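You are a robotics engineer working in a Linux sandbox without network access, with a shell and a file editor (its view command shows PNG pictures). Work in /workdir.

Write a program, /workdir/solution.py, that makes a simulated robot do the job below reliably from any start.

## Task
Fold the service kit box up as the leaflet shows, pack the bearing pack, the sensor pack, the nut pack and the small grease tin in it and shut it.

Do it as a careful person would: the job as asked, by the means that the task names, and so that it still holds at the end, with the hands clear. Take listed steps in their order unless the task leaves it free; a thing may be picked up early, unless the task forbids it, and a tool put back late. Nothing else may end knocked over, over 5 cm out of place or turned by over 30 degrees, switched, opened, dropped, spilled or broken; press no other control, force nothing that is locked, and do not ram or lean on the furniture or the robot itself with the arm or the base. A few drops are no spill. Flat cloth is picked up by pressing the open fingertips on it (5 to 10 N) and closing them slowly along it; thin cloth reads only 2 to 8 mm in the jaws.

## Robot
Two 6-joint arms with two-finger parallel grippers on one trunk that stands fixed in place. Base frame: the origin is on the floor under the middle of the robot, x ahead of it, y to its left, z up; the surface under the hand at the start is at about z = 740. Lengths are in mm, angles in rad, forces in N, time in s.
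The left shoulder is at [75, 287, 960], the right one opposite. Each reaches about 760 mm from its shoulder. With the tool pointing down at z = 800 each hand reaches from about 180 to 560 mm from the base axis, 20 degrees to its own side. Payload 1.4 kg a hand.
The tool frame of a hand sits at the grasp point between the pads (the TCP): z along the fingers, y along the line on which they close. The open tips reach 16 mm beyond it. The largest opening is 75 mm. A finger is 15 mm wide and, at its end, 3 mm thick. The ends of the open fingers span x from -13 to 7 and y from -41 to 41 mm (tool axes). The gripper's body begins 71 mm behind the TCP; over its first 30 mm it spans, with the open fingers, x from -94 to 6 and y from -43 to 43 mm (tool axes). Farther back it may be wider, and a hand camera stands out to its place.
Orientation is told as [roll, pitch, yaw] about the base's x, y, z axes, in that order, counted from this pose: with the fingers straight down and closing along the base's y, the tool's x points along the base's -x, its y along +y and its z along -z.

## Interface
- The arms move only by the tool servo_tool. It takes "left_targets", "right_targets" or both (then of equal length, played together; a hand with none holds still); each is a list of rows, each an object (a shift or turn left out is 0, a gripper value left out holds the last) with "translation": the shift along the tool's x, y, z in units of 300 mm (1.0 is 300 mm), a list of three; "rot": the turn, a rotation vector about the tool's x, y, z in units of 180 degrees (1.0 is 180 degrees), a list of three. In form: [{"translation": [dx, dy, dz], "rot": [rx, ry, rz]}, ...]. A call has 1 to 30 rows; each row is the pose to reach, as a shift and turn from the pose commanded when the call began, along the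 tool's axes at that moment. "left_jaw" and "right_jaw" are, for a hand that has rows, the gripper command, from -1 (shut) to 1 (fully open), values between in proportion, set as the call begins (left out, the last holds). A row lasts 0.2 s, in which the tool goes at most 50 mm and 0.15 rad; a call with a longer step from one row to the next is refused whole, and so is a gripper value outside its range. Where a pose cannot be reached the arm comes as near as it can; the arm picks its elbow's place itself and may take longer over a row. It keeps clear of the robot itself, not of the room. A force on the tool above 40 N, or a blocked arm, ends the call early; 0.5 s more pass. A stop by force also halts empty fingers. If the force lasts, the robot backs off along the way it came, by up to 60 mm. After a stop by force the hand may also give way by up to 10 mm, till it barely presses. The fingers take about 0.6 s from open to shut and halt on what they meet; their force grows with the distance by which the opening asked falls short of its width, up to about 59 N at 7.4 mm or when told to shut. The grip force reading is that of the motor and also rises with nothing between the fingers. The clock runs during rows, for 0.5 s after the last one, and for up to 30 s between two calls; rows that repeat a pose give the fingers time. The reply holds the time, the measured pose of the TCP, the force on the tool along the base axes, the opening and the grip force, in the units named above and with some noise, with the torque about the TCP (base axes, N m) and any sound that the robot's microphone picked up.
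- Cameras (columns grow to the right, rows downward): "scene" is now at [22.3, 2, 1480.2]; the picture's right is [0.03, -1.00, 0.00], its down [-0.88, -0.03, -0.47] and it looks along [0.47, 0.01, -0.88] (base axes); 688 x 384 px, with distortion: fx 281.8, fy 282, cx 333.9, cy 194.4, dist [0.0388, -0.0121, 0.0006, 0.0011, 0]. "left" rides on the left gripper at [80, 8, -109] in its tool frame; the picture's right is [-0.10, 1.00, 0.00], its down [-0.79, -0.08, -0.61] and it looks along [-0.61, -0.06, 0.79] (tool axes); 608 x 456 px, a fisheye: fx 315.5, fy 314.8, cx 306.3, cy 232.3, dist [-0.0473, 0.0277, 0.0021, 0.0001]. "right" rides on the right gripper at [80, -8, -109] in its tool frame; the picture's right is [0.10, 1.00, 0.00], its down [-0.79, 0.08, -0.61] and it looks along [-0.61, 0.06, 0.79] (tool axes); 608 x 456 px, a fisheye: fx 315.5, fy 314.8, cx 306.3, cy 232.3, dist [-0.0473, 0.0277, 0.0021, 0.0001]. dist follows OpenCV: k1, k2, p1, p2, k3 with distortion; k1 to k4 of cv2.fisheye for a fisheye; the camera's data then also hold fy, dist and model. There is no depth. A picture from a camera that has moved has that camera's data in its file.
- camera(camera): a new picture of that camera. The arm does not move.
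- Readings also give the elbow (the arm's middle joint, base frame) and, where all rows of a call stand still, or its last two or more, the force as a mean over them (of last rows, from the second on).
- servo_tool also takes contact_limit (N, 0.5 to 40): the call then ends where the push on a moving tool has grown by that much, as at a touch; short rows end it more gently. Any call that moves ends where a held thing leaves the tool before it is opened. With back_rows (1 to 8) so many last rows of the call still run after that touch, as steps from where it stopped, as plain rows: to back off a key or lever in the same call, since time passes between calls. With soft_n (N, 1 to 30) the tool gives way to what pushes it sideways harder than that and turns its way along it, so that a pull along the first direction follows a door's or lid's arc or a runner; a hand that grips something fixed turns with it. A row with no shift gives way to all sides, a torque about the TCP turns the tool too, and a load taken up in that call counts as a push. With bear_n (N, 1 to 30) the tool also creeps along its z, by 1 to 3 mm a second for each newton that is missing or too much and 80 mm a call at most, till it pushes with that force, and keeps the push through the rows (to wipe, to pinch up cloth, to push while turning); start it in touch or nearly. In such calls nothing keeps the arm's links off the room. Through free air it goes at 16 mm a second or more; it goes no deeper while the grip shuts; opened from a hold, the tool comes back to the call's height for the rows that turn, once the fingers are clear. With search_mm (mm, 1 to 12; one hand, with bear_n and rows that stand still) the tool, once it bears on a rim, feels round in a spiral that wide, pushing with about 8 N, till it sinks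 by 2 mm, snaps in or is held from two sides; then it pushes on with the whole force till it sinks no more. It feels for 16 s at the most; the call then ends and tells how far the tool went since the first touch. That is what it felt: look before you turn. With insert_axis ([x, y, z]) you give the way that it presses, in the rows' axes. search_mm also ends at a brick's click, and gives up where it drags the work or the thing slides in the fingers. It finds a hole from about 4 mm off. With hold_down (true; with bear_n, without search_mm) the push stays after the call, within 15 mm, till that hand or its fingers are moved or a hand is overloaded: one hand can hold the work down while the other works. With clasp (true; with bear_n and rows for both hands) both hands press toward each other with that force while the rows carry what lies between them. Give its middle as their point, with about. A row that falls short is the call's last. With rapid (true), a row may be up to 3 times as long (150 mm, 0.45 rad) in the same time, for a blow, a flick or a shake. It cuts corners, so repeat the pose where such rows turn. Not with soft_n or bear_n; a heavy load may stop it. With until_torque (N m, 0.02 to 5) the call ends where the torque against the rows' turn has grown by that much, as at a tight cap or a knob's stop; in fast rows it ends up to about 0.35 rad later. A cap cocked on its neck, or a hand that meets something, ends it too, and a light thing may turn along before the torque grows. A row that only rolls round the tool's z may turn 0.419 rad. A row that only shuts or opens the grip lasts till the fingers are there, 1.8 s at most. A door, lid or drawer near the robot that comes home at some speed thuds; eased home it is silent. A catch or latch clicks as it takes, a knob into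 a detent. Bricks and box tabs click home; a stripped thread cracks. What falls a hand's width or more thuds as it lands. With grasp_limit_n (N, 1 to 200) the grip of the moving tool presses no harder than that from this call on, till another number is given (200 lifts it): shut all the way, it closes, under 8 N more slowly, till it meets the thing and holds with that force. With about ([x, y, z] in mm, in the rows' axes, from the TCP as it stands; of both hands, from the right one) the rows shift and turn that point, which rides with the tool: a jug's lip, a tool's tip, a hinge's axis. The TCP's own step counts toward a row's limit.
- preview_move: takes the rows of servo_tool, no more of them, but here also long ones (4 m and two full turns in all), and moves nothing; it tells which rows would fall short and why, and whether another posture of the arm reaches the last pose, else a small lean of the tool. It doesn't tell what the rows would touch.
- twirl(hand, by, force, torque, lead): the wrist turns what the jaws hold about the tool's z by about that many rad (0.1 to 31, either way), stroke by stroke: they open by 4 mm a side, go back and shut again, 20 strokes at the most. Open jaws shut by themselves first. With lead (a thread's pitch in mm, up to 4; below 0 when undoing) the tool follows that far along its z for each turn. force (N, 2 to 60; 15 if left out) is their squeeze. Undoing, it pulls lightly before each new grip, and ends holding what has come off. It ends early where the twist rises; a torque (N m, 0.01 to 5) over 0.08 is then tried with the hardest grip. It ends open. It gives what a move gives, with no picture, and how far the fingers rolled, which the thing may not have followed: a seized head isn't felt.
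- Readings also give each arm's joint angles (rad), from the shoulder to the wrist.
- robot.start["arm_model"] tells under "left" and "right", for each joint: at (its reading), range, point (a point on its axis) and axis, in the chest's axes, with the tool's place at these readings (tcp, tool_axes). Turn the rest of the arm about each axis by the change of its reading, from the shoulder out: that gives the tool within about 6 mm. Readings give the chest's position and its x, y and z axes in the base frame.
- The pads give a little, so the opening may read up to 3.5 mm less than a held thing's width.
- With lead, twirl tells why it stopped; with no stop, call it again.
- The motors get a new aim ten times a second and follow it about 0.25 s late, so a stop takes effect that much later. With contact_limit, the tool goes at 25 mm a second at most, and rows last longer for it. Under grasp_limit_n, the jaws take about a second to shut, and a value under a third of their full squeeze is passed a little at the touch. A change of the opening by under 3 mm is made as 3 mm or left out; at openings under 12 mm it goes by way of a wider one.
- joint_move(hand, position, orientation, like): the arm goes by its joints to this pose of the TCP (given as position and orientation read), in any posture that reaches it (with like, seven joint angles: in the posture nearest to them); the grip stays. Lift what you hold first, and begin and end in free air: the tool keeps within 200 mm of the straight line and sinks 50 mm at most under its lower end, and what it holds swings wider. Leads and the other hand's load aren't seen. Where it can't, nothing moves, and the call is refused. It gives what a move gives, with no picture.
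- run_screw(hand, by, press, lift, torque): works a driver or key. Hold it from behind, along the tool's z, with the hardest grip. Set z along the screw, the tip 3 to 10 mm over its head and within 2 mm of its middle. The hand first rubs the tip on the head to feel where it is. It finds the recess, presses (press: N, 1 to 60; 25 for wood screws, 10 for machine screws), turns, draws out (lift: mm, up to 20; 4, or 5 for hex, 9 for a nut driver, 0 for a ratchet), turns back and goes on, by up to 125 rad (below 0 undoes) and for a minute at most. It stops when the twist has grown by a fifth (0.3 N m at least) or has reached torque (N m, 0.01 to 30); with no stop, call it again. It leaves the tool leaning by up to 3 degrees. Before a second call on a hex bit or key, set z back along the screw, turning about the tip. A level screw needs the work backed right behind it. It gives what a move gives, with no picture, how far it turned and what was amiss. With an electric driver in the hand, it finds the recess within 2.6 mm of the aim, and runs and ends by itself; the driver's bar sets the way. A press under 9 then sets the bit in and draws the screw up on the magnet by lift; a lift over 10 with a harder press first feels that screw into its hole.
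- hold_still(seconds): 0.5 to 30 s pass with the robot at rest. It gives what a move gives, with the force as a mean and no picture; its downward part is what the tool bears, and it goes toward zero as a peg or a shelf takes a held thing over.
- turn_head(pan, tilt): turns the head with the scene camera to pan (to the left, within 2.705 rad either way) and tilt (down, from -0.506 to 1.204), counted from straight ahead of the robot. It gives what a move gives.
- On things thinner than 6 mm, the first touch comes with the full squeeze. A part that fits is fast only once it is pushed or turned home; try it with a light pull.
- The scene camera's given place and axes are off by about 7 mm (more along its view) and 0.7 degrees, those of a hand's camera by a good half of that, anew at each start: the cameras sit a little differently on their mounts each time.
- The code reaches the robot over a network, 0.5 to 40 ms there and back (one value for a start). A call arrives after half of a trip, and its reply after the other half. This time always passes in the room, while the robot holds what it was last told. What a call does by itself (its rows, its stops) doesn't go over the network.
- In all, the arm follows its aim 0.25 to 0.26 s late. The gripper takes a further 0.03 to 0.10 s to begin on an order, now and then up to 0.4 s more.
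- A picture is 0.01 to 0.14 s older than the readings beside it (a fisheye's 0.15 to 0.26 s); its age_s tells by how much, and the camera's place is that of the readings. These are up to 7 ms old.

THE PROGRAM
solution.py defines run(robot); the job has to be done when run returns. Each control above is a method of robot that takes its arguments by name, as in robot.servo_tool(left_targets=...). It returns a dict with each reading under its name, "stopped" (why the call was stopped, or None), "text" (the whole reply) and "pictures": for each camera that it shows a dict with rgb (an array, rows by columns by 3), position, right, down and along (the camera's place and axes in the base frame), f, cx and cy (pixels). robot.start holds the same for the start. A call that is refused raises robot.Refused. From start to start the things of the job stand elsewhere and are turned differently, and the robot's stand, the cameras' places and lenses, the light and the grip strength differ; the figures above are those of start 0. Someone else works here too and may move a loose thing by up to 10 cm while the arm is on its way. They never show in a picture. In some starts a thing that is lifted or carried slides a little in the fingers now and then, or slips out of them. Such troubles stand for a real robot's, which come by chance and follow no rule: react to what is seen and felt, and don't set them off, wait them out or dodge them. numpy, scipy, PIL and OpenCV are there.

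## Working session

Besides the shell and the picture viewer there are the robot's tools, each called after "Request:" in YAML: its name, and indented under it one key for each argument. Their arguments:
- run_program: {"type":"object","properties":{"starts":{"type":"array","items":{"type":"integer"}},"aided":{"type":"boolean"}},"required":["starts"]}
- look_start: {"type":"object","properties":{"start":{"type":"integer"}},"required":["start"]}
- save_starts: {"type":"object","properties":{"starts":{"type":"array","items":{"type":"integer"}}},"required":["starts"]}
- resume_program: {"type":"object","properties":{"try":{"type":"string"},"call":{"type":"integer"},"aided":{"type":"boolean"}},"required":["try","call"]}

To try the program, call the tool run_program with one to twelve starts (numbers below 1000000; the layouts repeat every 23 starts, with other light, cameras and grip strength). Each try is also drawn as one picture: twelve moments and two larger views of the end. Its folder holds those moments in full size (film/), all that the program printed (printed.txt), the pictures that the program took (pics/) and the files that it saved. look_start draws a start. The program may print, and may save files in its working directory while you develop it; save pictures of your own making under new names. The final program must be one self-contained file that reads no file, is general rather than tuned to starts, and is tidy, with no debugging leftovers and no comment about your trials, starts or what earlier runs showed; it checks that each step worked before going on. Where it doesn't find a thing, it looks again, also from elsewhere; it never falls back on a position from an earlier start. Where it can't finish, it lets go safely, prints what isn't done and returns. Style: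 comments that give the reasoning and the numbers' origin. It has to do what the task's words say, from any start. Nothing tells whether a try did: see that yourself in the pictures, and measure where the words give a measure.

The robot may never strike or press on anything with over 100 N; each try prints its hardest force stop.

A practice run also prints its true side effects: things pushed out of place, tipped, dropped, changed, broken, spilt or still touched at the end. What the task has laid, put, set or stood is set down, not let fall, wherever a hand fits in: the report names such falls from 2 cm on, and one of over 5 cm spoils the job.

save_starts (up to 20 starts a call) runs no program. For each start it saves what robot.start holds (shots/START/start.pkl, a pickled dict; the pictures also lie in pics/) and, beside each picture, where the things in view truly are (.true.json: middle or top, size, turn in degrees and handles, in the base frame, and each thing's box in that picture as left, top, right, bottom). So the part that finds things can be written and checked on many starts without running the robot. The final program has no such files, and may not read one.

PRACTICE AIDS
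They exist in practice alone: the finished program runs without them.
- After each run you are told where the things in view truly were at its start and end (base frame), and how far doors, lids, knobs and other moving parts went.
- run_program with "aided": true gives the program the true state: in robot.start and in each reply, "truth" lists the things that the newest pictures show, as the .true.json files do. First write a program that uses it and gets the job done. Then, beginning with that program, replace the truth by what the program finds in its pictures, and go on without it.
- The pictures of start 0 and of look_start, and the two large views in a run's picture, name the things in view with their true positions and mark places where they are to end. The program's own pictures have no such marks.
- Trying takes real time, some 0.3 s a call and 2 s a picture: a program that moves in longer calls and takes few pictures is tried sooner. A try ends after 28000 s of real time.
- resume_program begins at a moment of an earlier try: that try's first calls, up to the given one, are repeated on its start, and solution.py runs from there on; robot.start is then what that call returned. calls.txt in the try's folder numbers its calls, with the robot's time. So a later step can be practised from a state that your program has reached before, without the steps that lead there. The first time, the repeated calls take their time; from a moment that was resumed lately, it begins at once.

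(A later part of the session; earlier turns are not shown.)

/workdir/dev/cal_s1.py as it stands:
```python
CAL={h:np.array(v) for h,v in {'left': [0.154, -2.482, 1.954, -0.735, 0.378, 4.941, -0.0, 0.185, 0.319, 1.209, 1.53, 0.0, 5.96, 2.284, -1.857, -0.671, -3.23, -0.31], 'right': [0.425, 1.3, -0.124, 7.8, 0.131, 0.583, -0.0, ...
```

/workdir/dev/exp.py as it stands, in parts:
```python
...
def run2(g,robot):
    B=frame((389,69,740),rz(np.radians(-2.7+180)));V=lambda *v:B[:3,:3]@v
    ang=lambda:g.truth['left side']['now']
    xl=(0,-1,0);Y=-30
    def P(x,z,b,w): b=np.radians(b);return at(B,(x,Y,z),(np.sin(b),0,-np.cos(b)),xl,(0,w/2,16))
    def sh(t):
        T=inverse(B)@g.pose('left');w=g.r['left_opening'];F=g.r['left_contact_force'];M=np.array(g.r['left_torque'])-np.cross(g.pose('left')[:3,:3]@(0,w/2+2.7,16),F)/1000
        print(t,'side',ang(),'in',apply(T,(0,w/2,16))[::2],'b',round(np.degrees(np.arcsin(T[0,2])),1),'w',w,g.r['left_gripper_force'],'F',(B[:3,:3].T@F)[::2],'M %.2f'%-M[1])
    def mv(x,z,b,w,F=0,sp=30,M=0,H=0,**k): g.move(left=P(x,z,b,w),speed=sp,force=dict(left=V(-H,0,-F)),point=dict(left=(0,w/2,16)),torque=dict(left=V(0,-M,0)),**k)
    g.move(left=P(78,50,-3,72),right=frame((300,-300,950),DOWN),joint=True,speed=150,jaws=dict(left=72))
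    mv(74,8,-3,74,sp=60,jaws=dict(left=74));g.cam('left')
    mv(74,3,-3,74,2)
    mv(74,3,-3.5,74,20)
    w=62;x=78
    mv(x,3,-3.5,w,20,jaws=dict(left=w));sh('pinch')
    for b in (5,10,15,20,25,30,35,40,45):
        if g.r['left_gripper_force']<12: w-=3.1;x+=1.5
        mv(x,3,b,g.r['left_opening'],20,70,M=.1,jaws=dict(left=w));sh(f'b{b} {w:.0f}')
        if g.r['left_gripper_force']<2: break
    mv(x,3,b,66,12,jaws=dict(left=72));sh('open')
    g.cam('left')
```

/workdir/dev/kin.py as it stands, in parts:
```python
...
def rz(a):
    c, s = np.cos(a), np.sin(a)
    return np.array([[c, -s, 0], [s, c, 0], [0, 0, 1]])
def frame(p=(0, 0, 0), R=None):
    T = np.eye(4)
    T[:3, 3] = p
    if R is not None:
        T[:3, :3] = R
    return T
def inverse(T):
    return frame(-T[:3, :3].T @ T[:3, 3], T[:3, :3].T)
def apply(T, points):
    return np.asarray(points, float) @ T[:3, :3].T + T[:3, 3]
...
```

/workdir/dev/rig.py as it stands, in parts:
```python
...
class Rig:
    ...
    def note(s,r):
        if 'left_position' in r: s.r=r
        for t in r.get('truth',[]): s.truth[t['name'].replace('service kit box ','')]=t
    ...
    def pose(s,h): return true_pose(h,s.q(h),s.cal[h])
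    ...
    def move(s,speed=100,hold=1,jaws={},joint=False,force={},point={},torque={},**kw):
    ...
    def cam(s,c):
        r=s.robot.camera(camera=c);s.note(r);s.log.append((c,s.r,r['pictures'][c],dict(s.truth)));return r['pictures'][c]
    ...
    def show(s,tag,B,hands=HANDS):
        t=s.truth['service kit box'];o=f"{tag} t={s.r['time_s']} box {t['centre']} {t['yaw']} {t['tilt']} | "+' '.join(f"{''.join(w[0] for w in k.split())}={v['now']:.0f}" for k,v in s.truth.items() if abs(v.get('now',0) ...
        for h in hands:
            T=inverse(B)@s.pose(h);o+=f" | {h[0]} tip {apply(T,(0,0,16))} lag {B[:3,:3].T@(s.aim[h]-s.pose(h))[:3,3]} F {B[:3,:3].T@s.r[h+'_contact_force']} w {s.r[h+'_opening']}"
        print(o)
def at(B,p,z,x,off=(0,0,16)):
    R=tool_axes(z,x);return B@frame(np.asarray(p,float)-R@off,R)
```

Request:
run_program:
  starts: [1]
  aided: true

```text
start 1: the program ran to its end; ended at 17 s after 11 calls; force stops 0; side effects: kit box is still touched; picture: runs/020_start1/film.png
truly, at the start (base frame, mm): service kit box middle [389.0, 69.0, 741.0], turned -3.0 degrees; bearing pack middle [422.0, -259.0, 749.0], turned 171.0 degrees; service kit box inside top [389.0, 71.0, 743.0], turned -3.0 degrees; sensor pack middle [522.0, -142.0, 749.0], turned 13.0 degrees; nut pack middle [259.0, -225.0, 749.0], turned 166.0 degrees; small grease tin middle [281.0, -153.0, 749.0], turned -7.0 degrees; service kit box left side middle [272.0, 75.0, 741.0], turned to 0.0 degrees (shut 90.0, open 0.0); service kit box left front ear middle [267.0, -28.0, 741.0], turned to -0.0 degrees (shut 90.0, open 0.0); service kit box left back ear middle [277.0, 176.0, 741.0], turned to 0.0 degrees (shut 90.0, open 0.0); service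 kit box front wall middle [384.0, -33.0, 741.0], turned to -0.0 degrees (shut 90.0, open 0.0); service kit box wall top middle [383.0, -62.0, 741.0], turned to -0.0 degrees (shut 90.0, open 0.0); service kit box back wall middle [394.0, 171.0, 741.0], turned to -0.0 degrees (shut 90.0, open 0.0); service kit box inner wall middle [382.0, -90.0, 741.0], turned to -0.0 degrees (shut 90.0, open 0.0); service kit box left lid wing middle [292.0, 276.0, 741.0], turned to 0.0 degrees (shut 90.0, open 0.0); service kit box right side middle [506.0, 64.0, 741.0], turned to 0.0 degrees (shut 90.0, open 0.0); service kit box right front ear middle [501.0, -39.0, 741.0], turned to -0.0 degrees (shut 90.0, open 0.0)
truly, at the end (base frame, mm): service kit box middle [391.0, 69.0, 741.0], turned -3.0 degrees; bearing pack middle [422.0, -259.0, 749.0], turned 171.0 degrees; service kit box inside top [391.0, 70.0, 743.0], turned -3.0 degrees; sensor pack middle [522.0, -142.0, 749.0], turned 13.0 degrees; nut pack middle [259.0, -225.0, 749.0], turned 166.0 degrees; small grease tin middle [281.0, -153.0, 749.0], turned -7.0 degrees; service kit box left side middle [273.0, 74.0, 742.0], turned to 0.0 degrees (shut 90.0, open 0.0); service kit box left back ear middle [278.0, 176.0, 742.0], turned to 0.0 degrees (shut 90.0, open 0.0); service kit box left front ear middle [269.0, -28.0, 742.0], turned to 0.0 degrees (shut 90.0, open 0.0); service kit box back wall middle [395.0, 171.0, 742.0], turned to 0.0 degrees (shut 90.0, open 0.0); service kit box left lid wing middle [293.0, 276.0, 742.0], turned to 0.0 degrees (shut 90.0, open 0.0); service kit box front wall middle [386.0, -33.0, 742.0], turned to 0.0 degrees (shut 90.0, open 0.0); service kit box wall top middle [385.0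, -62.0, 742.0], turned to 0.0 degrees (shut 90.0, open 0.0); service kit box lid middle [400.0, 268.0, 742.0], turned to -0.0 degrees (shut 90.0, open 0.0); service kit box inner wall middle [383.0, -91.0, 742.0], turned to 0.0 degrees (shut 90.0, open 0.0); service kit box right side middle [508.0, 63.0, 742.0], turned to -0.0 degrees (shut 90.0, open 0.0)
truly, parts that move: service kit box left side turns from 90 (shut) to 0 (open) degrees: 0 at the start, 0 to 13.7 on the way, 0 at the end; service kit box left front ear turns from 90 (shut) to 0 (open) degrees: -0 at the start, -0 to -0 on the way, 0 at the end; service kit box left back ear turns from 90 (shut) to 0 (open) degrees: 0 at the start, 0 to 0 on the way, 0 at the end; service kit box front wall turns from 90 (shut) to 0 (open) degrees: -0 at the start, -0 to 0.1 on the way, 0 at the end; service kit box wall top turns from 90 (shut) to 0 (open) degrees: -0 at the start, -0 to -0 on the way, 0 at the end; service kit box back wall turns from 90 (shut) to 0 (open) degrees: -0 at the start, -0 to -0 on the way, 0 at the end; service kit box inner wall turns from 90 (shut) to 0 (open) degrees: -0 at the start, -0 to -0 on the way, 0 at the end; service kit box left lid wing turns from 90 (shut) to 0 (open) degrees: 0 at the start, 0 to 0 on the way, 0 at the end
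pinch side 0.1 in [81.6  2. ] b -2.3 w 61.9 0.0 F [ 0.5 19.6] M -0.00
b5 59 side 9.0 in [80.7  2.2] b 4.7 w 60.8 11.0 F [ 0.9 20.1] M 0.08
b10 56 side 13.7 in [82.7  2.4] b 9.7 w 57.1 7.2 F [ 1.6 20.2] M 0.17
b15 53 side 0.0 in [84.5  2.4] b 15.1 w 52.6 0.0 F [-0.1 20. ] M 0.05
open side 0.0 in [84.2  3.5] b 15.9 w 71.4 0.1 F [-0.1 12.6] M -0.05
```

```bash
cd /workdir/dev; python - <<'E'
s=open('exp.py').read()
i=s.index("    mv(74,8,-3,74")
s=s[:i]+'''    mv(78,8,-3,72,sp=60,jaws=dict(left=72));g.cam('left')
    mv(78,3,-3,72,2)
    mv(78,3,-3.5,72,26)
    mv(78,3,-3.5,66,26,jaws=dict(left=0),grasp_limit_n=20,hold=8);sh('pinch')
    for b in (5,10,15,20,25,30,35,40,45):
        mv(78,3,b,g.r['left_opening'],26,7,M=.1);sh(f'b{b}')
        if g.r['left_gripper_force']<2: break
    mv(78,3,b,66,12,jaws=dict(left=72));sh('open')
    g.cam('left')
    g.move(left=P(-30,15,0,72),speed=60);g.cam('left');sh('up')
    for F in (10,20,30):
        g.move(left=P(-30,3,0,72),force=dict(left=(0,0,-F)),jaws=dict(left=72),grasp_limit_n=200);sh('press')
        for w in (66,60,54,48): g.move(left=P(-30,3,0,72),force=dict(left=(0,0,-F)),jaws=dict(left=w));print(F,w,g.r['left_opening'],g.r['left_gripper_force'],g.r['left_contact_force'])
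'''
open('exp.py','w').write(s)
E
cat kin.py body.py rig.py cal_s1.py exp.py > ../solution.py
```

```text
(no output)
```

Request:
run_program:
  starts: [1]
  aided: true

```text
start 1: the program ran to its end; ended at 61 s after 34 calls; force stops 0; side effects: kit box is still touched; picture: runs/021_start1/film.png
truly, at the start (base frame, mm): service kit box middle [389.0, 69.0, 741.0], turned -3.0 degrees; bearing pack middle [422.0, -259.0, 749.0], turned 171.0 degrees; service kit box inside top [389.0, 71.0, 743.0], turned -3.0 degrees; sensor pack middle [522.0, -142.0, 749.0], turned 13.0 degrees; nut pack middle [259.0, -225.0, 749.0], turned 166.0 degrees; small grease tin middle [281.0, -153.0, 749.0], turned -7.0 degrees; service kit box left side middle [272.0, 75.0, 741.0], turned to 0.0 degrees (shut 90.0, open 0.0); service kit box left front ear middle [267.0, -28.0, 741.0], turned to -0.0 degrees (shut 90.0, open 0.0); service kit box left back ear middle [277.0, 176.0, 741.0], turned to 0.0 degrees (shut 90.0, open 0.0); service kit box front wall middle [384.0, -33.0, 741.0], turned to -0.0 degrees (shut 90.0, open 0.0); service kit box wall top middle [383.0, -62.0, 741.0], turned to -0.0 degrees (shut 90.0, open 0.0); service kit box back wall middle [394.0, 171.0, 741.0], turned to -0.0 degrees (shut 90.0, open 0.0); service kit box inner wall middle [382.0, -90.0, 741.0], turned to -0.0 degrees (shut 90.0, open 0.0); service kit box left lid wing middle [292.0, 276.0, 741.0], turned to 0.0 degrees (shut 90.0, open 0.0); service kit box right side middle [506.0, 64.0, 741.0], turned to 0.0 degrees (shut 90.0, open 0.0); service kit box right front ear middle [501.0, -39.0, 741.0], turned to -0.0 degrees (shut 90.0, open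 0.0)
truly, at the end (base frame, mm): service kit box middle [408.0, 69.0, 741.0], turned -2.0 degrees; bearing pack middle [422.0, -259.0, 749.0], turned 171.0 degrees; service kit box inside top [408.0, 70.0, 743.0], turned -2.0 degrees; sensor pack middle [522.0, -142.0, 749.0], turned 13.0 degrees; nut pack middle [259.0, -225.0, 749.0], turned 166.0 degrees; small grease tin middle [281.0, -153.0, 749.0], turned -7.0 degrees; service kit box back wall middle [412.0, 171.0, 742.0], turned to 0.0 degrees (shut 90.0, open 0.0); service kit box left side middle [293.0, 72.0, 751.0], turned to 22.7 degrees (shut 90.0, open 0.0); service kit box left back ear middle [297.0, 174.0, 751.0], turned to 0.0 degrees (shut 90.0, open 0.0); service kit box front wall middle [405.0, -34.0, 742.0], turned to 0.1 degrees (shut 90.0, open 0.0); service kit box right side middle [526.0, 65.0, 742.0], turned to 0.0 degrees (shut 90.0, open 0.0); service kit box right back ear middle [529.0, 167.0, 742.0], turned to 0.1 degrees (shut 90.0, open 0.0); service kit box left front ear middle [290.0, -30.0, 751.0], turned to 0.0 degrees (shut 90.0, open 0.0); service kit box wall top middle [404.0, -62.0, 742.0], turned to 0.0 degrees (shut 90.0, open 0.0); service kit box lid middle [415.0, 268.0, 742.0], turned to -0.0 degrees (shut 90.0, open 0.0); service kit box inner wall middle [403.0, -91.0, 742.0], turned to 0.0 degrees (shut 90.0, open 0.0)
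truly, parts that move: service kit box left side turns from 90 (shut) to 0 (open) degrees: 0 at the start, 0 to 49.9 on the way, 22.7 at the end; service kit box left front ear turns from 90 (shut) to 0 (open) degrees: -0 at the start, -0 to -0 on the way, 0 at the end; service kit box left back ear turns from 90 (shut) to 0 (open) degrees: 0 at the start, 0 to 0 on the way, 0 at the end; service kit box front wall turns from 90 (shut) to 0 (open) degrees: -0 at the start, -0 to 0.1 on the way, 0.1 at the end; service kit box wall top turns from 90 (shut) to 0 (open) degrees: -0 at the start, -0 to -0 on the way, 0 at the end; service kit box back wall turns from 90 (shut) to 0 (open) degrees: -0 at the start, -0 to -0 on the way, 0 at the end; service kit box inner wall turns from 90 (shut) to 0 (open) degrees: -0 at the start, -0 to -0 on the way, 0 at the end; service kit box left lid wing turns from 90 (shut) to 0 (open) degrees: 0 at the start, 0 to 0 on the way, 0 at the end
pinch side 0.1 in [85.4  0.6] b -2.1 w 59.4 16.1 F [ 0.  24.1] M 0.02
b5 side 10.0 in [82.5  1.6] b 5.6 w 58.9 16.1 F [ 1.7 26.3] M 0.08
b10 side 16.1 in [81.9  1.6] b 10.7 w 58.6 15.4 F [ 0.7 26.3] M 0.10
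b15 side 21.3 in [88.   1.9] b 16.8 w 51.7 11.5 F [ 0.8 24.1] M 0.11
b20 side 25.3 in [90.9  1.3] b 22.2 w 47.7 15.8 F [ 2.1 24.9] M 0.22
b25 side 30.7 in [89.6  1.4] b 27.5 w 47.7 17.6 F [-0.7 26.3] M 0.11
b30 side 35.4 in [88.9  0.9] b 32.0 w 47.5 17.5 F [ 1.5 26.7] M 0.20
b35 side 41.0 in [87.8  0.5] b 37.5 w 47.4 16.4 F [ 2.  23.7] M 0.22
b40 side 45.3 in [87.3  0.1] b 41.7 w 47.4 16.0 F [ 1.9 26. ] M 0.23
MARGIN left -0.017646717172380644 [0.61, 1.17, 1.13, 1.55, 1.17, -1.2]
b45 side 49.9 in [86.7 -0.7] b 46.2 w 47.2 15.7 F [ 8.2 30.8] M 0.69
MARGIN left -0.0037923700274906658 [0.62, 1.13, 1.18, 1.54, 1.17, -1.2]
open side 22.7 in [87.4  1.7] b 47.1 w 71.2 0.1 F [-0.3 16.6] M -0.00
up side 22.7 in [-29.9  14.6] b -0.0 w 72.2 0.0 F [-0.5 -0.5] M -0.01
press side 22.7 in [-25.8   2.3] b 0.7 w 72.2 0.0 F [ 1.8 12.6] M -0.09
10 66 65.9 0.1 [-2.1, 0.9, 11.6]
10 60 60.3 1.9 [-0.7, 1.7, 9.9]
10 54 54.7 2.4 [0.2, 0.3, 10.4]
10 48 48.0 2.1 [0.3, 0.2, 10.1]
press side 22.7 in [-36.7   3. ] b -1.6 w 71.7 0.0 F [-3.3 21.5] M -1.56
20 66 65.4 0.0 [2.1, -0.1, 20.6]
20 60 60.2 0.0 [2.3, -0.1, 20.0]
20 54 54.1 0.0 [1.8, -1.6, 21.9]
20 48 49.6 8.9 [0.6, 0.9, 20.4]
press side 22.7 in [-35.9   0.6] b -1.3 w 71.2 0.0 F [-4.3 29.3] M -2.12
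30 66 65.9 0.0 [3.6, -0.3, 28.5]
30 60 59.7 0.1 [3.7, -0.9, 28.8]
30 54 53.4 0.0 [2.3, -0.8, 29.8]
30 48 49.4 6.0 [1.7, -0.7, 29.7]
```

```bash
cd /workdir/dev; sed -n 14,22p ../runs/021_start1/calls.txt; cat > exp.py <<'E'
def run(robot):
    g=Rig(robot,CAL)
    try: run2(g,robot)
    finally: pickle.dump(g.klog,open('k.pkl','wb'))
def run2(g,robot):
    g.cam('left');t=g.truth['service kit box'];print(t)
    B=frame((*t['centre'][:2],740),rz(np.radians(-2.7+180)));V=lambda *v:B[:3,:3]@v
    ang=lambda:g.truth['left side']['now']
    xl=(0,-1,0);Y=-30
    def P(x,z,b,w): b=np.radians(b);return at(B,(x,Y,z),(np.sin(b),0,-np.cos(b)),xl,(0,w/2,16))
    def sh(t):
        T=inverse(B)@g.pose('left');w=g.r['left_opening'];F=g.r['left_contact_force'];M=np.array(g.r['left_torque'])-np.cross(g.pose('left')[:3,:3]@(0,w/2+2.7,16),F)/1000
        print(t,'side',ang(),g.truth['service kit box']['centre'][:2],'in',apply(T,(0,w/2,16))[::2],'b',round(np.degrees(np.arcsin(T[0,2])),1),'w',w,g.r['left_gripper_force'],'F',(B[:3,:3].T@F)[::2],'M %.2f'%-M[1])
    def mv(x,z,b,w,F=0,sp=30,M=0,H=0,**k): g.move(left=P(x,z,b,w),speed=sp,force=dict(left=V(-H,0,-F)),point=dict(left=(0,w/2,16)),torque=dict(left=V(0,-M,0)),**k)
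    g.move(left=P(74,40,0,75),jaws=dict(left=75));mv(74,3,0,75,2)
    mv(74,3,0,75,22);sh('press')
    mv(74,3,0,64,22,jaws=dict(left=0),grasp_limit_n=14,hold=8);sh('pinch')
    for b in (8,16,24,32,38):
        mv(74,3,b,g.r['left_opening'],22,12,M=.1);sh(f'b{b}')
        if g.r['left_opening']<20: break
    mv(74,3,b,64,12,jaws=dict(left=72));sh('open')
    for b in (0,10,20,30,38):
        mv(76,3,b,64,12,100,jaws=dict(left=72));
        mv(76,3,b,30,16,jaws=dict(left=0),hold=12);sh(f'shut{b}')
        mv(76,3,b,64,12,jaws=dict(left=72),hold=8);sh('open')
    g.cam('left')
E
cat kin.py body.py rig.py cal_s1.py exp.py > ../solution.py
```

```text
14 30.6 s servo_tool
15 32.7 s servo_tool
16 34.5 s servo_tool
17 34.5 s camera
18 36.8 s servo_tool
19 36.8 s camera
20 38.3 s servo_tool
21 40.0 s servo_tool
22 41.6 s servo_tool
```

Request:
resume_program:
  try: "021_start1"
  call: 18
  aided: true

```text
start 1: the program ran to its end; ended at 96 s after 27 calls; force stops 0; side effects: kit box is still touched; picture: runs/022_start1/film.png
truly, at the start (base frame, mm): service kit box middle [389.0, 69.0, 741.0], turned -3.0 degrees; bearing pack middle [422.0, -259.0, 749.0], turned 171.0 degrees; service kit box inside top [389.0, 71.0, 743.0], turned -3.0 degrees; sensor pack middle [522.0, -142.0, 749.0], turned 13.0 degrees; nut pack middle [259.0, -225.0, 749.0], turned 166.0 degrees; small grease tin middle [281.0, -153.0, 749.0], turned -7.0 degrees; service kit box left side middle [272.0, 75.0, 741.0], turned to 0.0 degrees (shut 90.0, open 0.0); service kit box left front ear middle [267.0, -28.0, 741.0], turned to -0.0 degrees (shut 90.0, open 0.0); service kit box left back ear middle [277.0, 176.0, 741.0], turned to 0.0 degrees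 (shut 90.0, open 0.0); service kit box front wall middle [384.0, -33.0, 741.0], turned to -0.0 degrees (shut 90.0, open 0.0); service kit box wall top middle [383.0, -62.0, 741.0], turned to -0.0 degrees (shut 90.0, open 0.0); service kit box back wall middle [394.0, 171.0, 741.0], turned to -0.0 degrees (shut 90.0, open 0.0); service kit box inner wall middle [382.0, -90.0, 741.0], turned to -0.0 degrees (shut 90.0, open 0.0); service kit box left lid wing middle [292.0, 276.0, 741.0], turned to 0.0 degrees (shut 90.0, open 0.0); service kit box right side middle [506.0, 64.0, 741.0], turned to 0.0 degrees (shut 90.0, open 0.0); service kit box right front ear middle [501.0, -39.0, 741.0], turned to -0.0 degrees (shut 90.0, open 0.0)
truly, at the end (base frame, mm): service kit box middle [406.0, 67.0, 741.0], turned -2.0 degrees; bearing pack middle [422.0, -259.0, 749.0], turned 171.0 degrees; service kit box inside top [406.0, 69.0, 743.0], turned -2.0 degrees; sensor pack middle [522.0, -142.0, 749.0], turned 13.0 degrees; nut pack middle [259.0, -225.0, 749.0], turned 166.0 degrees; small grease tin middle [281.0, -153.0, 749.0], turned -7.0 degrees; service kit box left side middle [292.0, 72.0, 753.0], turned to 26.5 degrees (shut 90.0, open 0.0); service kit box left back ear middle [296.0, 174.0, 753.0], turned to 0.0 degrees (shut 90.0, open 0.0); service kit box back wall middle [411.0, 169.0, 742.0], turned to 0.0 degrees (shut 90.0, open 0.0); service kit box left front ear middle [288.0, -30.0, 753.0], turned to 0.0 degrees (shut 90.0, open 0.0); service kit box front wall middle [402.0, -35.0, 742.0], turned to 0.0 degrees (shut 90.0, open 0.0); service kit box left lid wing middle [309.0, 274.0, 742.0], turned to 0.0 degrees (shut 90.0, open 0.0); service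 kit box wall top middle [401.0, -64.0, 742.0], turned to -0.0 degrees (shut 90.0, open 0.0); service kit box lid middle [415.0, 266.0, 742.0], turned to -0.0 degrees (shut 90.0, open 0.0); service kit box inner wall middle [400.0, -92.0, 742.0], turned to -0.0 degrees (shut 90.0, open 0.0); service kit box right side middle [523.0, 62.0, 742.0], turned to 0.0 degrees (shut 90.0, open 0.0)
truly, parts that move: service kit box left side turns from 90 (shut) to 0 (open) degrees: 0 at the start, 0 to 65.4 on the way, 26.5 at the end; service kit box left front ear turns from 90 (shut) to 0 (open) degrees: -0 at the start, -0 to -0 on the way, 0 at the end; service kit box left back ear turns from 90 (shut) to 0 (open) degrees: 0 at the start, 0 to 0 on the way, 0 at the end; service kit box front wall turns from 90 (shut) to 0 (open) degrees: -0 at the start, -0 to -0 on the way, 0 at the end; service kit box wall top turns from 90 (shut) to 0 (open) degrees: -0 at the start, -0 to -0 on the way, -0 at the end; service kit box back wall turns from 90 (shut) to 0 (open) degrees: -0 at the start, -0 to -0 on the way, 0 at the end; service kit box inner wall turns from 90 (shut) to 0 (open) degrees: -0 at the start, -0 to -0 on the way, -0 at the end; service kit box left lid wing turns from 90 (shut) to 0 (open) degrees: 0 at the start, 0 to 0 on the way, 0 at the end
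{'name': 'service kit box', 'centre': [409.0, 69.0, 742.0], 'size': [183.0, 153.0, 3.0], 'yaw': -2.0, 'tilt': 0, 'foot_top_z': [740.0, 743.0]}
press side 22.7 [409.0, 69.0] in [80.8  1.7] b 1.1 w 75.0 0.1 F [-0.9 21.8] M -0.07
pinch side 22.8 [408.0, 69.0] in [81.6  1.9] b 0.8 w 58.6 10.4 F [-0.2 20.5] M -0.07
b8 side 33.7 [408.0, 69.0] in [83.   1.9] b 9.4 w 54.9 9.1 F [ 0.  19.8] M 0.01
b16 side 41.4 [410.0, 68.0] in [89.   2.2] b 17.7 w 46.4 7.8 F [-0.3 18.3] M 0.06
b24 side 50.4 [410.0, 68.0] in [88.3  1.8] b 26.7 w 45.1 11.2 F [ 2.5 19.9] M 0.21
b32 side 58.4 [410.0, 68.0] in [87.1  1.3] b 34.3 w 45.0 9.1 F [ 3.1 19.6] M 0.18
b38 side 65.4 [410.0, 68.0] in [86.4  1. ] b 40.6 w 44.2 15.5 F [ 2.6 19.4] M 0.06
open side 31.1 [410.0, 68.0] in [86.8  2.6] b 41.0 w 71.5 0.0 F [ 1.1 10. ] M -0.01
shut0 side 29.4 [409.0, 68.0] in [89.4  2.5] b 4.5 w 46.6 9.1 F [ 2.4 16.5] M -0.05
open side 29.4 [410.0, 68.0] in [89.6  3.2] b 3.0 w 71.4 0.1 F [ 2.  10.9] M -0.03
shut10 side 29.3 [409.0, 68.0] in [90.2  2.8] b 14.4 w 47.2 8.4 F [ 2.6 14.7] M -0.08
open side 28.3 [409.0, 68.0] in [90.9  3.6] b 13.5 w 71.8 0.1 F [ 1.3 12.2] M -0.08
shut20 side 28.4 [409.0, 68.0] in [90.5  2.9] b 24.5 w 46.7 17.3 F [ 1.3 17. ] M -0.05
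open side 27.6 [409.0, 68.0] in [90.7  3.3] b 23.7 w 71.2 0.1 F [-0.4 11.3] M -0.07
shut30 side 27.6 [407.0, 68.0] in [90.5  2.1] b 30.1 w 0.0 23.0 F [-1.3 11.2] M -0.02
open side 26.8 [407.0, 68.0] in [90.8  2.7] b 33.5 w 71.8 0.0 F [ 0.7 11.5] M -0.05
shut38 side 26.7 [406.0, 67.0] in [90.7  1.1] b 38.0 w 0.0 45.9 F [ 3.7 12.8] M 0.03
open side 26.5 [406.0, 67.0] in [91.   2.4] b 41.4 w 71.4 0.0 F [ 0.6 10.7] M -0.12
```

```bash
cd /workdir/dev; tail -3 ../runs/022_start1/calls.txt; cat > exp.py <<'E'
def run(robot):
    g=Rig(robot,CAL)
    try: run2(g,robot)
    finally: pickle.dump(g.klog,open('k.pkl','wb'))
def run2(g,robot):
    g.cam('left');t=g.truth['service kit box'];print(t)
    B=frame((*t['centre'][:2],740),rz(np.radians(-2.)));V=lambda *v:B[:3,:3]@v
    ang=lambda:g.truth['left side']['now']
    zr=(-0.0,.7,-1);xr=(-1,-1,0)
    zl=(0,-.35,-1);xl=(0,1,0)
    P=lambda x,z:at(B,(x,30,z),zl,xl)
    def sh(t):
        T=inverse(B)@g.pose('left');print(t,'side',ang(),g.truth['service kit box']['centre'],apply(T,(0,0,16)),'F',B[:3,:3].T@g.r['left_contact_force'])
    g.move(left=P(-60,80),jaws=dict(left=0));g.move(left=[P(-155,60),P(-150,8)],right=at(B,(30,-45,40),zr,xr),jaws=dict(right=0))
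    g.move(right=at(B,(30,-45,5),zr,xr),speed=50)
    g.move(right=at(B,(30,-45,3),zr,xr),speed=50,force=dict(right=V(0,0,-20)));g.show('hold',B,['right'])
    def A(a):
        t=np.radians(a)
        if a<=90: return P(-91.5-51.4*np.cos(t)-5,1.5+51.4*np.sin(t)-13)
        return P(-91.5-40*np.cos(t)-5*np.sin(t),1.5+40*np.sin(t)-3*np.cos(t))
    def F(a): t=np.radians(a);k=.15+a/90*.2;return V(np.sin(t),0,np.cos(t))*k/.045*.6
    a0=26
    for a in (90,120,140,160,180):
        aa=np.linspace(a0,a,int((a-a0)/10)+2)
        g.move(left=[A(x) for x in aa],speed=25,force=dict(left=np.array([(0,0,0)]+[F(x) for x in aa])));sh(f'arc{a}')
        g.note(robot.hold_still(seconds=2));sh('held')
        a0=max(25,(a-9)*.55-15)
        g.move(left=[A(x) for x in np.linspace(a,a0,8)],speed=60);sh('rel')
    g.cam('left')
    for i in range(2): g.note(robot.hold_still(seconds=20));sh('wait')
E
cat kin.py body.py rig.py cal_s1.py exp.py > ../solution.py
```

```text
43 93.3 s servo_tool
44 96.0 s servo_tool
45 96.0 s camera
```

Request:
resume_program:
  try: "021_start1"
  call: 18
  aided: true

```text
start 1: the program ran to its end; ended at 138 s after 23 calls; force stops 0; side effects: kit box is still touched; picture: runs/023_start1/film.png
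truly, at the start (base frame, mm): service kit box middle [389.0, 69.0, 741.0], turned -3.0 degrees; bearing pack middle [422.0, -259.0, 749.0], turned 171.0 degrees; service kit box inside top [389.0, 71.0, 743.0], turned -3.0 degrees; sensor pack middle [522.0, -142.0, 749.0], turned 13.0 degrees; nut pack middle [259.0, -225.0, 749.0], turned 166.0 degrees; small grease tin middle [281.0, -153.0, 749.0], turned -7.0 degrees; service kit box left side middle [272.0, 75.0, 741.0], turned to 0.0 degrees (shut 90.0, open 0.0); service kit box left front ear middle [267.0, -28.0, 741.0], turned to -0.0 degrees (shut 90.0, open 0.0); service kit box left back ear middle [277.0, 176.0, 741.0], turned to 0.0 degrees (shut 90.0, open 0.0); service kit box front wall middle [384.0, -33.0, 741.0], turned to -0.0 degrees (shut 90.0, open 0.0); service kit box wall top middle [383.0, -62.0, 741.0], turned to -0.0 degrees (shut 90.0, open 0.0); service kit box back wall middle [394.0, 171.0, 741.0], turned to -0.0 degrees (shut 90.0, open 0.0); service kit box inner wall middle [382.0, -90.0, 741.0], turned to -0.0 degrees (shut 90.0, open 0.0); service kit box left lid wing middle [292.0, 276.0, 741.0], turned to 0.0 degrees (shut 90.0, open 0.0); service kit box right side middle [506.0, 64.0, 741.0], turned to 0.0 degrees (shut 90.0, open 0.0); service kit box right front ear middle [501.0, -39.0, 741.0], turned to -0.0 degrees (shut 90.0, open 0.0)
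truly, at the end (base frame, mm): service kit box middle [409.0, 69.0, 741.0], turned -2.0 degrees; bearing pack middle [422.0, -259.0, 749.0], turned 171.0 degrees; service kit box inside top [409.0, 70.0, 743.0], turned -2.0 degrees; sensor pack middle [522.0, -142.0, 749.0], turned 13.0 degrees; nut pack middle [259.0, -225.0, 749.0], turned 166.0 degrees; small grease tin middle [281.0, -153.0, 749.0], turned -7.0 degrees; service kit box left side middle [303.0, 72.0, 763.0], turned to 56.5 degrees (shut 90.0, open 0.0); service kit box front wall middle [405.0, -34.0, 742.0], turned to 0.0 degrees (shut 90.0, open 0.0); service kit box left back ear middle [306.0, 174.0, 763.0], turned to 0.0 degrees (shut 90.0, open 0.0); service kit box wall top middle [404.0, -63.0, 742.0], turned to -0.0 degrees (shut 90.0, open 0.0); service kit box right front ear middle [522.0, -38.0, 742.0], turned to 0.0 degrees (shut 90.0, open 0.0); service kit box right side middle [526.0, 65.0, 742.0], turned to 0.0 degrees (shut 90.0, open 0.0); service kit box inner wall middle [403.0, -91.0, 742.0], turned to -0.0 degrees (shut 90.0, open 0.0); service kit box back wall middle [412.0, 171.0, 741.0], turned to 0.0 degrees (shut 90.0, open 0.0); service kit box left front ear middle [299.0, -30.0, 763.0], turned to 0.0 degrees (shut 90.0, open 0.0); service kit box left lid wing middle [309.0, 275.0, 742.0], turned to 0.0 degrees (shut 90.0, open 0.0)
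truly, parts that move: service kit box left side turns from 90 (shut) to 0 (open) degrees: 0 at the start, 0 to 128.6 on the way, 56.5 at the end; service kit box left front ear turns from 90 (shut) to 0 (open) degrees: -0 at the start, -0 to -0 on the way, 0 at the end; service kit box left back ear turns from 90 (shut) to 0 (open) degrees: 0 at the start, 0 to 0 on the way, 0 at the end; service kit box front wall turns from 90 (shut) to 0 (open) degrees: -0 at the start, -0 to -0 on the way, 0 at the end; service kit box wall top turns from 90 (shut) to 0 (open) degrees: -0 at the start, -0 to -0 on the way, -0 at the end; service kit box back wall turns from 90 (shut) to 0 (open) degrees: -0 at the start, -0 to -0 on the way, 0 at the end; service kit box inner wall turns from 90 (shut) to 0 (open) degrees: -0 at the start, -0 to -0 on the way, -0 at the end; service kit box left lid wing turns from 90 (shut) to 0 (open) degrees: 0 at the start, 0 to 0 on the way, 0 at the end
{'name': 'service kit box', 'centre': [409.0, 69.0, 742.0], 'size': [183.0, 153.0, 3.0], 'yaw': -2.0, 'tilt': 0, 'foot_top_z': [740.0, 743.0]}
hold t=47.9 box [409.0, 69.0, 741.0] -2.0 0 | ls=23 | r tip [ 26.  -48.   -1.3] lag [3.9 2.8 4.2] F [ 1.6  2.2 18.8] w 0.0
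arc90 side 99.7 [409.0, 69.0, 741.0] [-86.5  28.8  44.7] F [-3.9  0.5  0.8]
held side 99.7 [409.0, 69.0, 741.0] [-86.4  28.8  44.7] F [-3.  -0.   0.8]
rel side 54.4 [409.0, 69.0, 741.0] [-143.2   30.9   14.2] F [-0.7 -0.2 -0.3]
arc120 side 128.6 [409.0, 69.0, 741.0] [-64.2  27.3  41.3] F [-3.4 -0.   0.2]
held side 128.6 [409.0, 69.0, 741.0] [-64.2  27.3  41.3] F [-3.3  0.7  1.4]
rel side 71.7 [409.0, 69.0, 741.0] [-132.    28.    28.2] F [-0.5  0.1  0.8]
arc140 side 71.7 [409.0, 69.0, 741.0] [-40.4  27.8  31.6] F [-0.3  0.4 -0.5]
held side 71.7 [409.0, 69.0, 741.0] [-40.4  27.8  31.6] F [-0.2  0.4  0.8]
rel side 46.9 [409.0, 69.0, 741.0] [-119.6   28.5   37.3] F [1.2 0.2 0.4]
arc160 side 56.5 [409.0, 69.0, 741.0] [-45.7  34.   12.2] F [-0.3  0.7  0.9]
held side 56.5 [409.0, 69.0, 741.0] [-45.7  34.   12.2] F [-1.4 -0.3 -0.6]
rel side 54.4 [409.0, 69.0, 741.0] [-113.9   31.    39.5] F [ 0.7 -0.2  0.1]
arc180 side 56.5 [409.0, 69.0, 741.0] [-49.8  35.9   5. ] F [-0.   0.1  7. ]
held side 56.5 [409.0, 69.0, 741.0] [-49.8  35.9   5. ] F [0.1 0.6 6.5]
rel side 56.5 [409.0, 69.0, 741.0] [-107.4   29.3   40.1] F [1.2 0.3 0.1]
wait side 56.5 [409.0, 69.0, 741.0] [-107.4   29.3   40.1] F [1.2 0.1 0.2]
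wait side 56.5 [409.0, 69.0, 741.0] [-107.4   29.3   40.1] F [ 0.2  0.1 -0.1]
```

```bash
cd /workdir/dev; cat ../runs/023_start1/calls.txt | sed -n 19,36p; python - <<'E'
s=open('exp.py').read()
i=s.index("    def A(a):")
s=s[:i]+'''    def A(a):
        t=np.radians(a)
        if a<=90: return P(-91.5-51.4*np.cos(t)-5,1.5+51.4*np.sin(t)-16*min(1,a/60))
        return P(-91.5-35*np.cos(t)-4*np.sin(t),1.5+35*np.sin(t)-3*np.cos(t))
    a0=22
    for a in (150,170,185,200):
        aa=np.linspace(a0,a,int((a-a0)/10)+2)
        for part in np.array_split(aa,3): g.move(left=[A(x) for x in part],speed=30);sh(f'arc{part[-1]:.0f}')
        a0=60
        g.move(left=[A(x) for x in np.linspace(a,a0,10)],speed=60);sh('rel')
    g.cam('left')
    for i in range(2): g.note(robot.hold_still(seconds=20));sh('wait')
'''
open('exp.py','w').write(s)
E
cat kin.py body.py rig.py cal_s1.py exp.py > ../solution.py
```

```text
19 36.8 s camera
20 39.7 s servo_tool
21 44.9 s servo_tool
22 46.4 s servo_tool
23 47.9 s servo_tool
24 51.9 s servo_tool
25 54.4 s hold_still
26 56.7 s servo_tool
27 61.7 s servo_tool
28 64.2 s hold_still
29 66.5 s servo_tool
30 71.5 s servo_tool
31 74.0 s hold_still
32 76.3 s servo_tool
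33 81.7 s servo_tool
34 84.2 s hold_still
35 86.6 s servo_tool
36 92.3 s servo_tool
```

Request:
resume_program:
  try: "021_start1"
  call: 18
  aided: true

```text
start 1: the program ran to its end; ended at 125 s after 24 calls; force stops 0; side effects: kit box is still touched; picture: runs/024_start1/film.png
truly, at the start (base frame, mm): service kit box middle [389.0, 69.0, 741.0], turned -3.0 degrees; bearing pack middle [422.0, -259.0, 749.0], turned 171.0 degrees; service kit box inside top [389.0, 71.0, 743.0], turned -3.0 degrees; sensor pack middle [522.0, -142.0, 749.0], turned 13.0 degrees; nut pack middle [259.0, -225.0, 749.0], turned 166.0 degrees; small grease tin middle [281.0, -153.0, 749.0], turned -7.0 degrees; service kit box left side middle [272.0, 75.0, 741.0], turned to 0.0 degrees (shut 90.0, open 0.0); service kit box left front ear middle [267.0, -28.0, 741.0], turned to -0.0 degrees (shut 90.0, open 0.0); service kit box left back ear middle [277.0, 176.0, 741.0], turned to 0.0 degrees (shut 90.0, open 0.0); service kit box front wall middle [384.0, -33.0, 741.0], turned to -0.0 degrees (shut 90.0, open 0.0); service kit box wall top middle [383.0, -62.0, 741.0], turned to -0.0 degrees (shut 90.0, open 0.0); service kit box back wall middle [394.0, 171.0, 741.0], turned to -0.0 degrees (shut 90.0, open 0.0); service kit box inner wall middle [382.0, -90.0, 741.0], turned to -0.0 degrees (shut 90.0, open 0.0); service kit box left lid wing middle [292.0, 276.0, 741.0], turned to 0.0 degrees (shut 90.0, open 0.0); service kit box right side middle [506.0, 64.0, 741.0], turned to 0.0 degrees (shut 90.0, open 0.0); service kit box right front ear middle [501.0, -39.0, 741.0], turned to -0.0 degrees (shut 90.0, open 0.0)
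truly, at the end (base frame, mm): service kit box middle [408.0, 69.0, 741.0], turned -2.0 degrees; bearing pack middle [422.0, -259.0, 749.0], turned 171.0 degrees; service kit box inside top [408.0, 70.0, 743.0], turned -2.0 degrees; sensor pack middle [522.0, -142.0, 749.0], turned 13.0 degrees; nut pack middle [259.0, -225.0, 749.0], turned 166.0 degrees; small grease tin middle [281.0, -153.0, 749.0], turned -7.0 degrees; service kit box left side middle [293.0, 72.0, 752.0], turned to 23.0 degrees (shut 90.0, open 0.0); service kit box front wall middle [405.0, -34.0, 742.0], turned to 0.0 degrees (shut 90.0, open 0.0); service kit box left back ear middle [297.0, 174.0, 751.0], turned to 0.0 degrees (shut 90.0, open 0.0); service kit box wall top middle [404.0, -63.0, 742.0], turned to -0.0 degrees (shut 90.0, open 0.0); service kit box right front ear middle [522.0, -38.0, 742.0], turned to 0.0 degrees (shut 90.0, open 0.0); service kit box right side middle [525.0, 65.0, 742.0], turned to 0.0 degrees (shut 90.0, open 0.0); service kit box inner wall middle [403.0, -91.0, 742.0], turned to -0.0 degrees (shut 90.0, open 0.0); service kit box left front ear middle [290.0, -30.0, 751.0], turned to 0.0 degrees (shut 90.0, open 0.0); service kit box back wall middle [412.0, 171.0, 741.0], turned to 0.0 degrees (shut 90.0, open 0.0); service kit box left lid wing middle [309.0, 274.0, 742.0], turned to 0.0 degrees (shut 90.0, open 0.0)
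truly, parts that move: service kit box left side turns from 90 (shut) to 0 (open) degrees: 0 at the start, 0 to 23 on the way, 23 at the end; service kit box left front ear turns from 90 (shut) to 0 (open) degrees: -0 at the start, -0 to -0 on the way, 0 at the end; service kit box left back ear turns from 90 (shut) to 0 (open) degrees: 0 at the start, 0 to 0 on the way, 0 at the end; service kit box front wall turns from 90 (shut) to 0 (open) degrees: -0 at the start, -0 to -0 on the way, 0 at the end; service kit box wall top turns from 90 (shut) to 0 (open) degrees: -0 at the start, -0 to -0 on the way, -0 at the end; service kit box back wall turns from 90 (shut) to 0 (open) degrees: -0 at the start, -0 to -0 on the way, 0 at the end; service kit box inner wall turns from 90 (shut) to 0 (open) degrees: -0 at the start, -0 to -0 on the way, -0 at the end; service kit box left lid wing turns from 90 (shut) to 0 (open) degrees: 0 at the start, 0 to 0 on the way, 0 at the end
{'name': 'service kit box', 'centre': [409.0, 69.0, 742.0], 'size': [183.0, 153.0, 3.0], 'yaw': -2.0, 'tilt': 0, 'foot_top_z': [740.0, 743.0]}
hold t=46.5 box [409.0, 69.0, 741.0] -2.0 0 | ls=23 | r tip [ 26.9 -47.9  -0.9] lag [3.  2.6 3.7] F [ 0.9  1.8 18.8] w 0.0
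arc61 side 23.0 [409.0, 69.0, 741.0] [-122.3   29.3   30.8] F [-0.8 -0.2  0.3]
arc111 side 23.0 [408.0, 69.0, 741.0] [-82.9  29.8  36.7] F [-0.6 -0.2  0.6]
arc150 side 23.0 [408.0, 69.0, 741.0] [-62.6  29.4  23.5] F [-1.1 -0.8  0.8]
rel side 23.0 [408.0, 69.0, 741.0] [-123.8   30.3   30.7] F [ 0.6 -0.1  0.2]
arc97 side 23.0 [408.0, 69.0, 741.0] [-91.4  30.2  38.6] F [-0.2  1.  -0.5]
arc133 side 23.0 [408.0, 69.0, 741.0] [-69.6  30.9  31.5] F [-0.3 -1.2  0.4]
arc170 side 23.0 [408.0, 69.0, 741.0] [-57.5  30.1  12.3] F [-0.2  0.7  0.2]
rel side 23.0 [408.0, 69.0, 741.0] [-124.6   30.7   31. ] F [ 0.9  0.  -1. ]
arc98 side 23.0 [408.0, 69.0, 741.0] [-91.   30.8  38.5] F [-0.7 -0.4  0.3]
arc147 side 23.0 [408.0, 69.0, 741.0] [-62.3  28.6  24.3] F [-1.1 -0.5  0.3]
arc185 side 23.0 [408.0, 69.0, 741.0] [-54.6  29.2   5.9] F [-1.3  0.1  1.9]
rel side 23.0 [408.0, 69.0, 741.0] [-123.8   30.3   32.2] F [ 1.4 -0.8 -0.8]
arc107 side 23.0 [408.0, 69.0, 741.0] [-85.3  30.   37.4] F [ 0.1 -0.1 -0.6]
arc153 side 23.0 [408.0, 69.0, 741.0] [-60.7  29.6  22.2] F [-1.2  0.7  0.4]
arc200 side 23.0 [408.0, 69.0, 741.0] [-54.2  29.1   5. ] F [-0.7  0.8  9.9]
rel side 23.0 [408.0, 69.0, 741.0] [-122.5   30.    32.5] F [-0.1 -1.2 -0.2]
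wait side 23.0 [408.0, 69.0, 741.0] [-122.5   30.    32.5] F [ 0.5 -0.7  0.6]
wait side 23.0 [408.0, 69.0, 741.0] [-122.5   30.    32.5] F [0.2 0.3 0.1]
```

```bash
cd /workdir/dev; python - <<'E'
s=open('exp.py').read()
i=s.index("    def A(a):")
s=s[:i]+'''    def A(a):
        t=np.radians(a)
        if a<=90: return P(-91.5-51.4*np.cos(t)-5,1.5+51.4*np.sin(t)-17)
        return P(-91.5-33*np.cos(t)-5*np.sin(t),1.5+33*np.sin(t)-3*np.cos(t))
    def F(a): t=np.radians(a);return V(np.sin(t),0,np.cos(t))*3.5
    a0=26
    for a in (140,155,170,185,200):
        aa=np.linspace(a0,a,int((a-a0)/10)+2)
        g.move(left=[A(x) for x in aa],speed=25,force=dict(left=np.array([(0,0,0)]+[F(x)*(1 if a0==26 else np.clip((x-80)/30,0,1)) for x in aa])));sh(f'arc{a}')
        a0=60
        g.move(left=[A(x) for x in np.linspace(a,a0,10)],speed=60);sh('rel')
    g.cam('left')
    for i in range(2): g.note(robot.hold_still(seconds=20));sh('wait')
'''
open('exp.py','w').write(s)
E
cat kin.py body.py rig.py cal_s1.py exp.py > ../solution.py
```

```text
(no output)
```

Request:
resume_program:
  try: "021_start1"
  call: 18
  aided: true

```text
start 1: the program ran to its end; ended at 134 s after 19 calls; force stops 0; side effects: kit box is still touched; picture: runs/025_start1/film.png
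truly, at the start (base frame, mm): service kit box middle [389.0, 69.0, 741.0], turned -3.0 degrees; bearing pack middle [422.0, -259.0, 749.0], turned 171.0 degrees; service kit box inside top [389.0, 71.0, 743.0], turned -3.0 degrees; sensor pack middle [522.0, -142.0, 749.0], turned 13.0 degrees; nut pack middle [259.0, -225.0, 749.0], turned 166.0 degrees; small grease tin middle [281.0, -153.0, 749.0], turned -7.0 degrees; service kit box left side middle [272.0, 75.0, 741.0], turned to 0.0 degrees (shut 90.0, open 0.0); service kit box left front ear middle [267.0, -28.0, 741.0], turned to -0.0 degrees (shut 90.0, open 0.0); service kit box left back ear middle [277.0, 176.0, 741.0], turned to 0.0 degrees (shut 90.0, open 0.0); service kit box front wall middle [384.0, -33.0, 741.0], turned to -0.0 degrees (shut 90.0, open 0.0); service kit box wall top middle [383.0, -62.0, 741.0], turned to -0.0 degrees (shut 90.0, open 0.0); service kit box back wall middle [394.0, 171.0, 741.0], turned to -0.0 degrees (shut 90.0, open 0.0); service kit box inner wall middle [382.0, -90.0, 741.0], turned to -0.0 degrees (shut 90.0, open 0.0); service kit box left lid wing middle [292.0, 276.0, 741.0], turned to 0.0 degrees (shut 90.0, open 0.0); service kit box right side middle [506.0, 64.0, 741.0], turned to 0.0 degrees (shut 90.0, open 0.0); service kit box right front ear middle [501.0, -39.0, 741.0], turned to -0.0 degrees (shut 90.0, open 0.0)
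truly, at the end (base frame, mm): service kit box middle [409.0, 69.0, 741.0], turned -3.0 degrees; bearing pack middle [422.0, -259.0, 749.0], turned 171.0 degrees; service kit box inside top [409.0, 71.0, 743.0], turned -3.0 degrees; sensor pack middle [522.0, -142.0, 749.0], turned 13.0 degrees; nut pack middle [259.0, -225.0, 749.0], turned 166.0 degrees; small grease tin middle [281.0, -153.0, 749.0], turned -7.0 degrees; service kit box left side middle [314.0, 73.0, 767.0], turned to 80.7 degrees (shut 90.0, open 0.0); service kit box front wall middle [405.0, -33.0, 742.0], turned to 0.0 degrees (shut 90.0, open 0.0); service kit box left back ear middle [318.0, 175.0, 767.0], turned to -0.8 degrees (shut 90.0, open 0.0); service kit box wall top middle [404.0, -62.0, 742.0], turned to -0.0 degrees (shut 90.0, open 0.0); service kit box right front ear middle [522.0, -39.0, 742.0], turned to 0.0 degrees (shut 90.0, open 0.0); service kit box right side middle [526.0, 64.0, 742.0], turned to 0.0 degrees (shut 90.0, open 0.0); service kit box inner wall middle [402.0, -90.0, 742.0], turned to -0.0 degrees (shut 90.0, open 0.0); service kit box left front ear middle [309.0, -29.0, 767.0], turned to -0.8 degrees (shut 90.0, open 0.0); service kit box back wall middle [414.0, 171.0, 741.0], turned to 0.0 degrees (shut 90.0, open 0.0); service kit box left lid wing middle [312.0, 276.0, 742.0], turned to 0.0 degrees (shut 90.0, open 0.0)
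truly, parts that move: service kit box left side turns from 90 (shut) to 0 (open) degrees: 0 at the start, 0 to 138.8 on the way, 80.7 at the end; service kit box left front ear turns from 90 (shut) to 0 (open) degrees: -0 at the start, -8.7 to -0 on the way, -0.8 at the end; service kit box left back ear turns from 90 (shut) to 0 (open) degrees: 0 at the start, -8.6 to 0 on the way, -0.8 at the end; service kit box front wall turns from 90 (shut) to 0 (open) degrees: -0 at the start, -0 to -0 on the way, 0 at the end; service kit box wall top turns from 90 (shut) to 0 (open) degrees: -0 at the start, -0 to -0 on the way, -0 at the end; service kit box back wall turns from 90 (shut) to 0 (open) degrees: -0 at the start, -0 to -0 on the way, 0 at the end; service kit box inner wall turns from 90 (shut) to 0 (open) degrees: -0 at the start, -0 to -0 on the way, -0 at the end; service kit box left lid wing turns from 90 (shut) to 0 (open) degrees: 0 at the start, 0 to 0 on the way, 0 at the end
{'name': 'service kit box', 'centre': [409.0, 69.0, 742.0], 'size': [183.0, 153.0, 3.0], 'yaw': -2.0, 'tilt': 0, 'foot_top_z': [740.0, 743.0]}
hold t=47.9 box [409.0, 69.0, 741.0] -2.0 0 | ls=23 | r tip [ 26.  -48.   -1.3] lag [3.9 2.8 4.2] F [ 1.6  2.2 18.8] w 0.0
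arc140 side 109.5 [409.0, 69.0, 741.0] [-84.7  30.5  25.8] F [-5.   0.1  3.1]
rel side 58.2 [409.0, 69.0, 741.0] [-124.7   30.4   29.9] F [ 0.5 -0.6  0.3]
arc155 side 135.9 [409.0, 69.0, 741.0] [-71.6  31.2  24.7] F [-4.6 -0.1  7.3]
rel side 71.1 [409.0, 69.0, 741.0] [-123.4   30.3   30.1] F [ 1.  -0.5 -0.3]
arc170 side 138.8 [409.0, 69.0, 741.0] [-74.   29.6  19.9] F [-4.2  2.1 10.6]
rel side 77.6 [409.0, 69.0, 741.0] [-122.    31.7   31.8] F [ 1.7 -1.4 -0.5]
arc185 side 134.7 [409.0, 69.0, 741.0] [-85.7  29.   10.1] F [-4.5 -0.6 11.9]
rel side 79.4 [409.0, 69.0, 741.0] [-123.8   29.7   30.8] F [-0.   0.3 -1.4]
arc200 side 115.1 [409.0, 69.0, 741.0] [-92.7  31.8   2. ] F [-2.7  1.5 16. ]
rel side 80.7 [409.0, 69.0, 741.0] [-122.7   29.4   30.7] F [ 0.2 -0.5 -0.5]
wait side 80.7 [409.0, 69.0, 741.0] [-122.7   29.4   30.7] F [ 1.5 -0.  -0.2]
wait side 80.7 [409.0, 69.0, 741.0] [-122.7   29.4   30.7] F [0.4 0.4 0.1]
```

```bash
cd /workdir/dev; python - <<'E'
s=open('exp.py').read()
i=s.index("    def A(a):")
s=s[:i]+'''    def A(a):
        t=np.radians(a)
        if a<=90: return P(-91.5-51.4*np.cos(t)-5,1.5+51.4*np.sin(t)-17)
        return P(-91.5-42*np.cos(t)-5*np.sin(t),1.5+42*np.sin(t)-3*np.cos(t)-4)
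    def F(a): t=np.radians(a);return V(np.sin(t),0,np.cos(t))*3
    a0=26
    for a,T in ((125,0),(125,0),(125,10),(125,30),(125,90),(150,0),(170,0)):
        aa=np.linspace(a0,a,int((a-a0)/10)+2)
        g.move(left=[A(x) for x in aa],speed=35,force=dict(left=np.array([(0,0,0)]+[F(x)*(1 if a0==26 else np.clip((x-70)/30,0,1)) for x in aa])));sh(f'arc{a}')
        if T:
            for i in range(max(1,T//30)): g.note(robot.hold_still(seconds=min(T,30)))
            sh(f'held {T}')
        a0=55
        g.move(left=[A(x) for x in np.linspace(a,a0,10)],speed=60);sh('rel')
    for i in range(2): g.note(robot.hold_still(seconds=30));sh('wait')
'''
open('exp.py','w').write(s)
E
cat kin.py body.py rig.py cal_s1.py exp.py > ../solution.py
```

```text
(no output)
```

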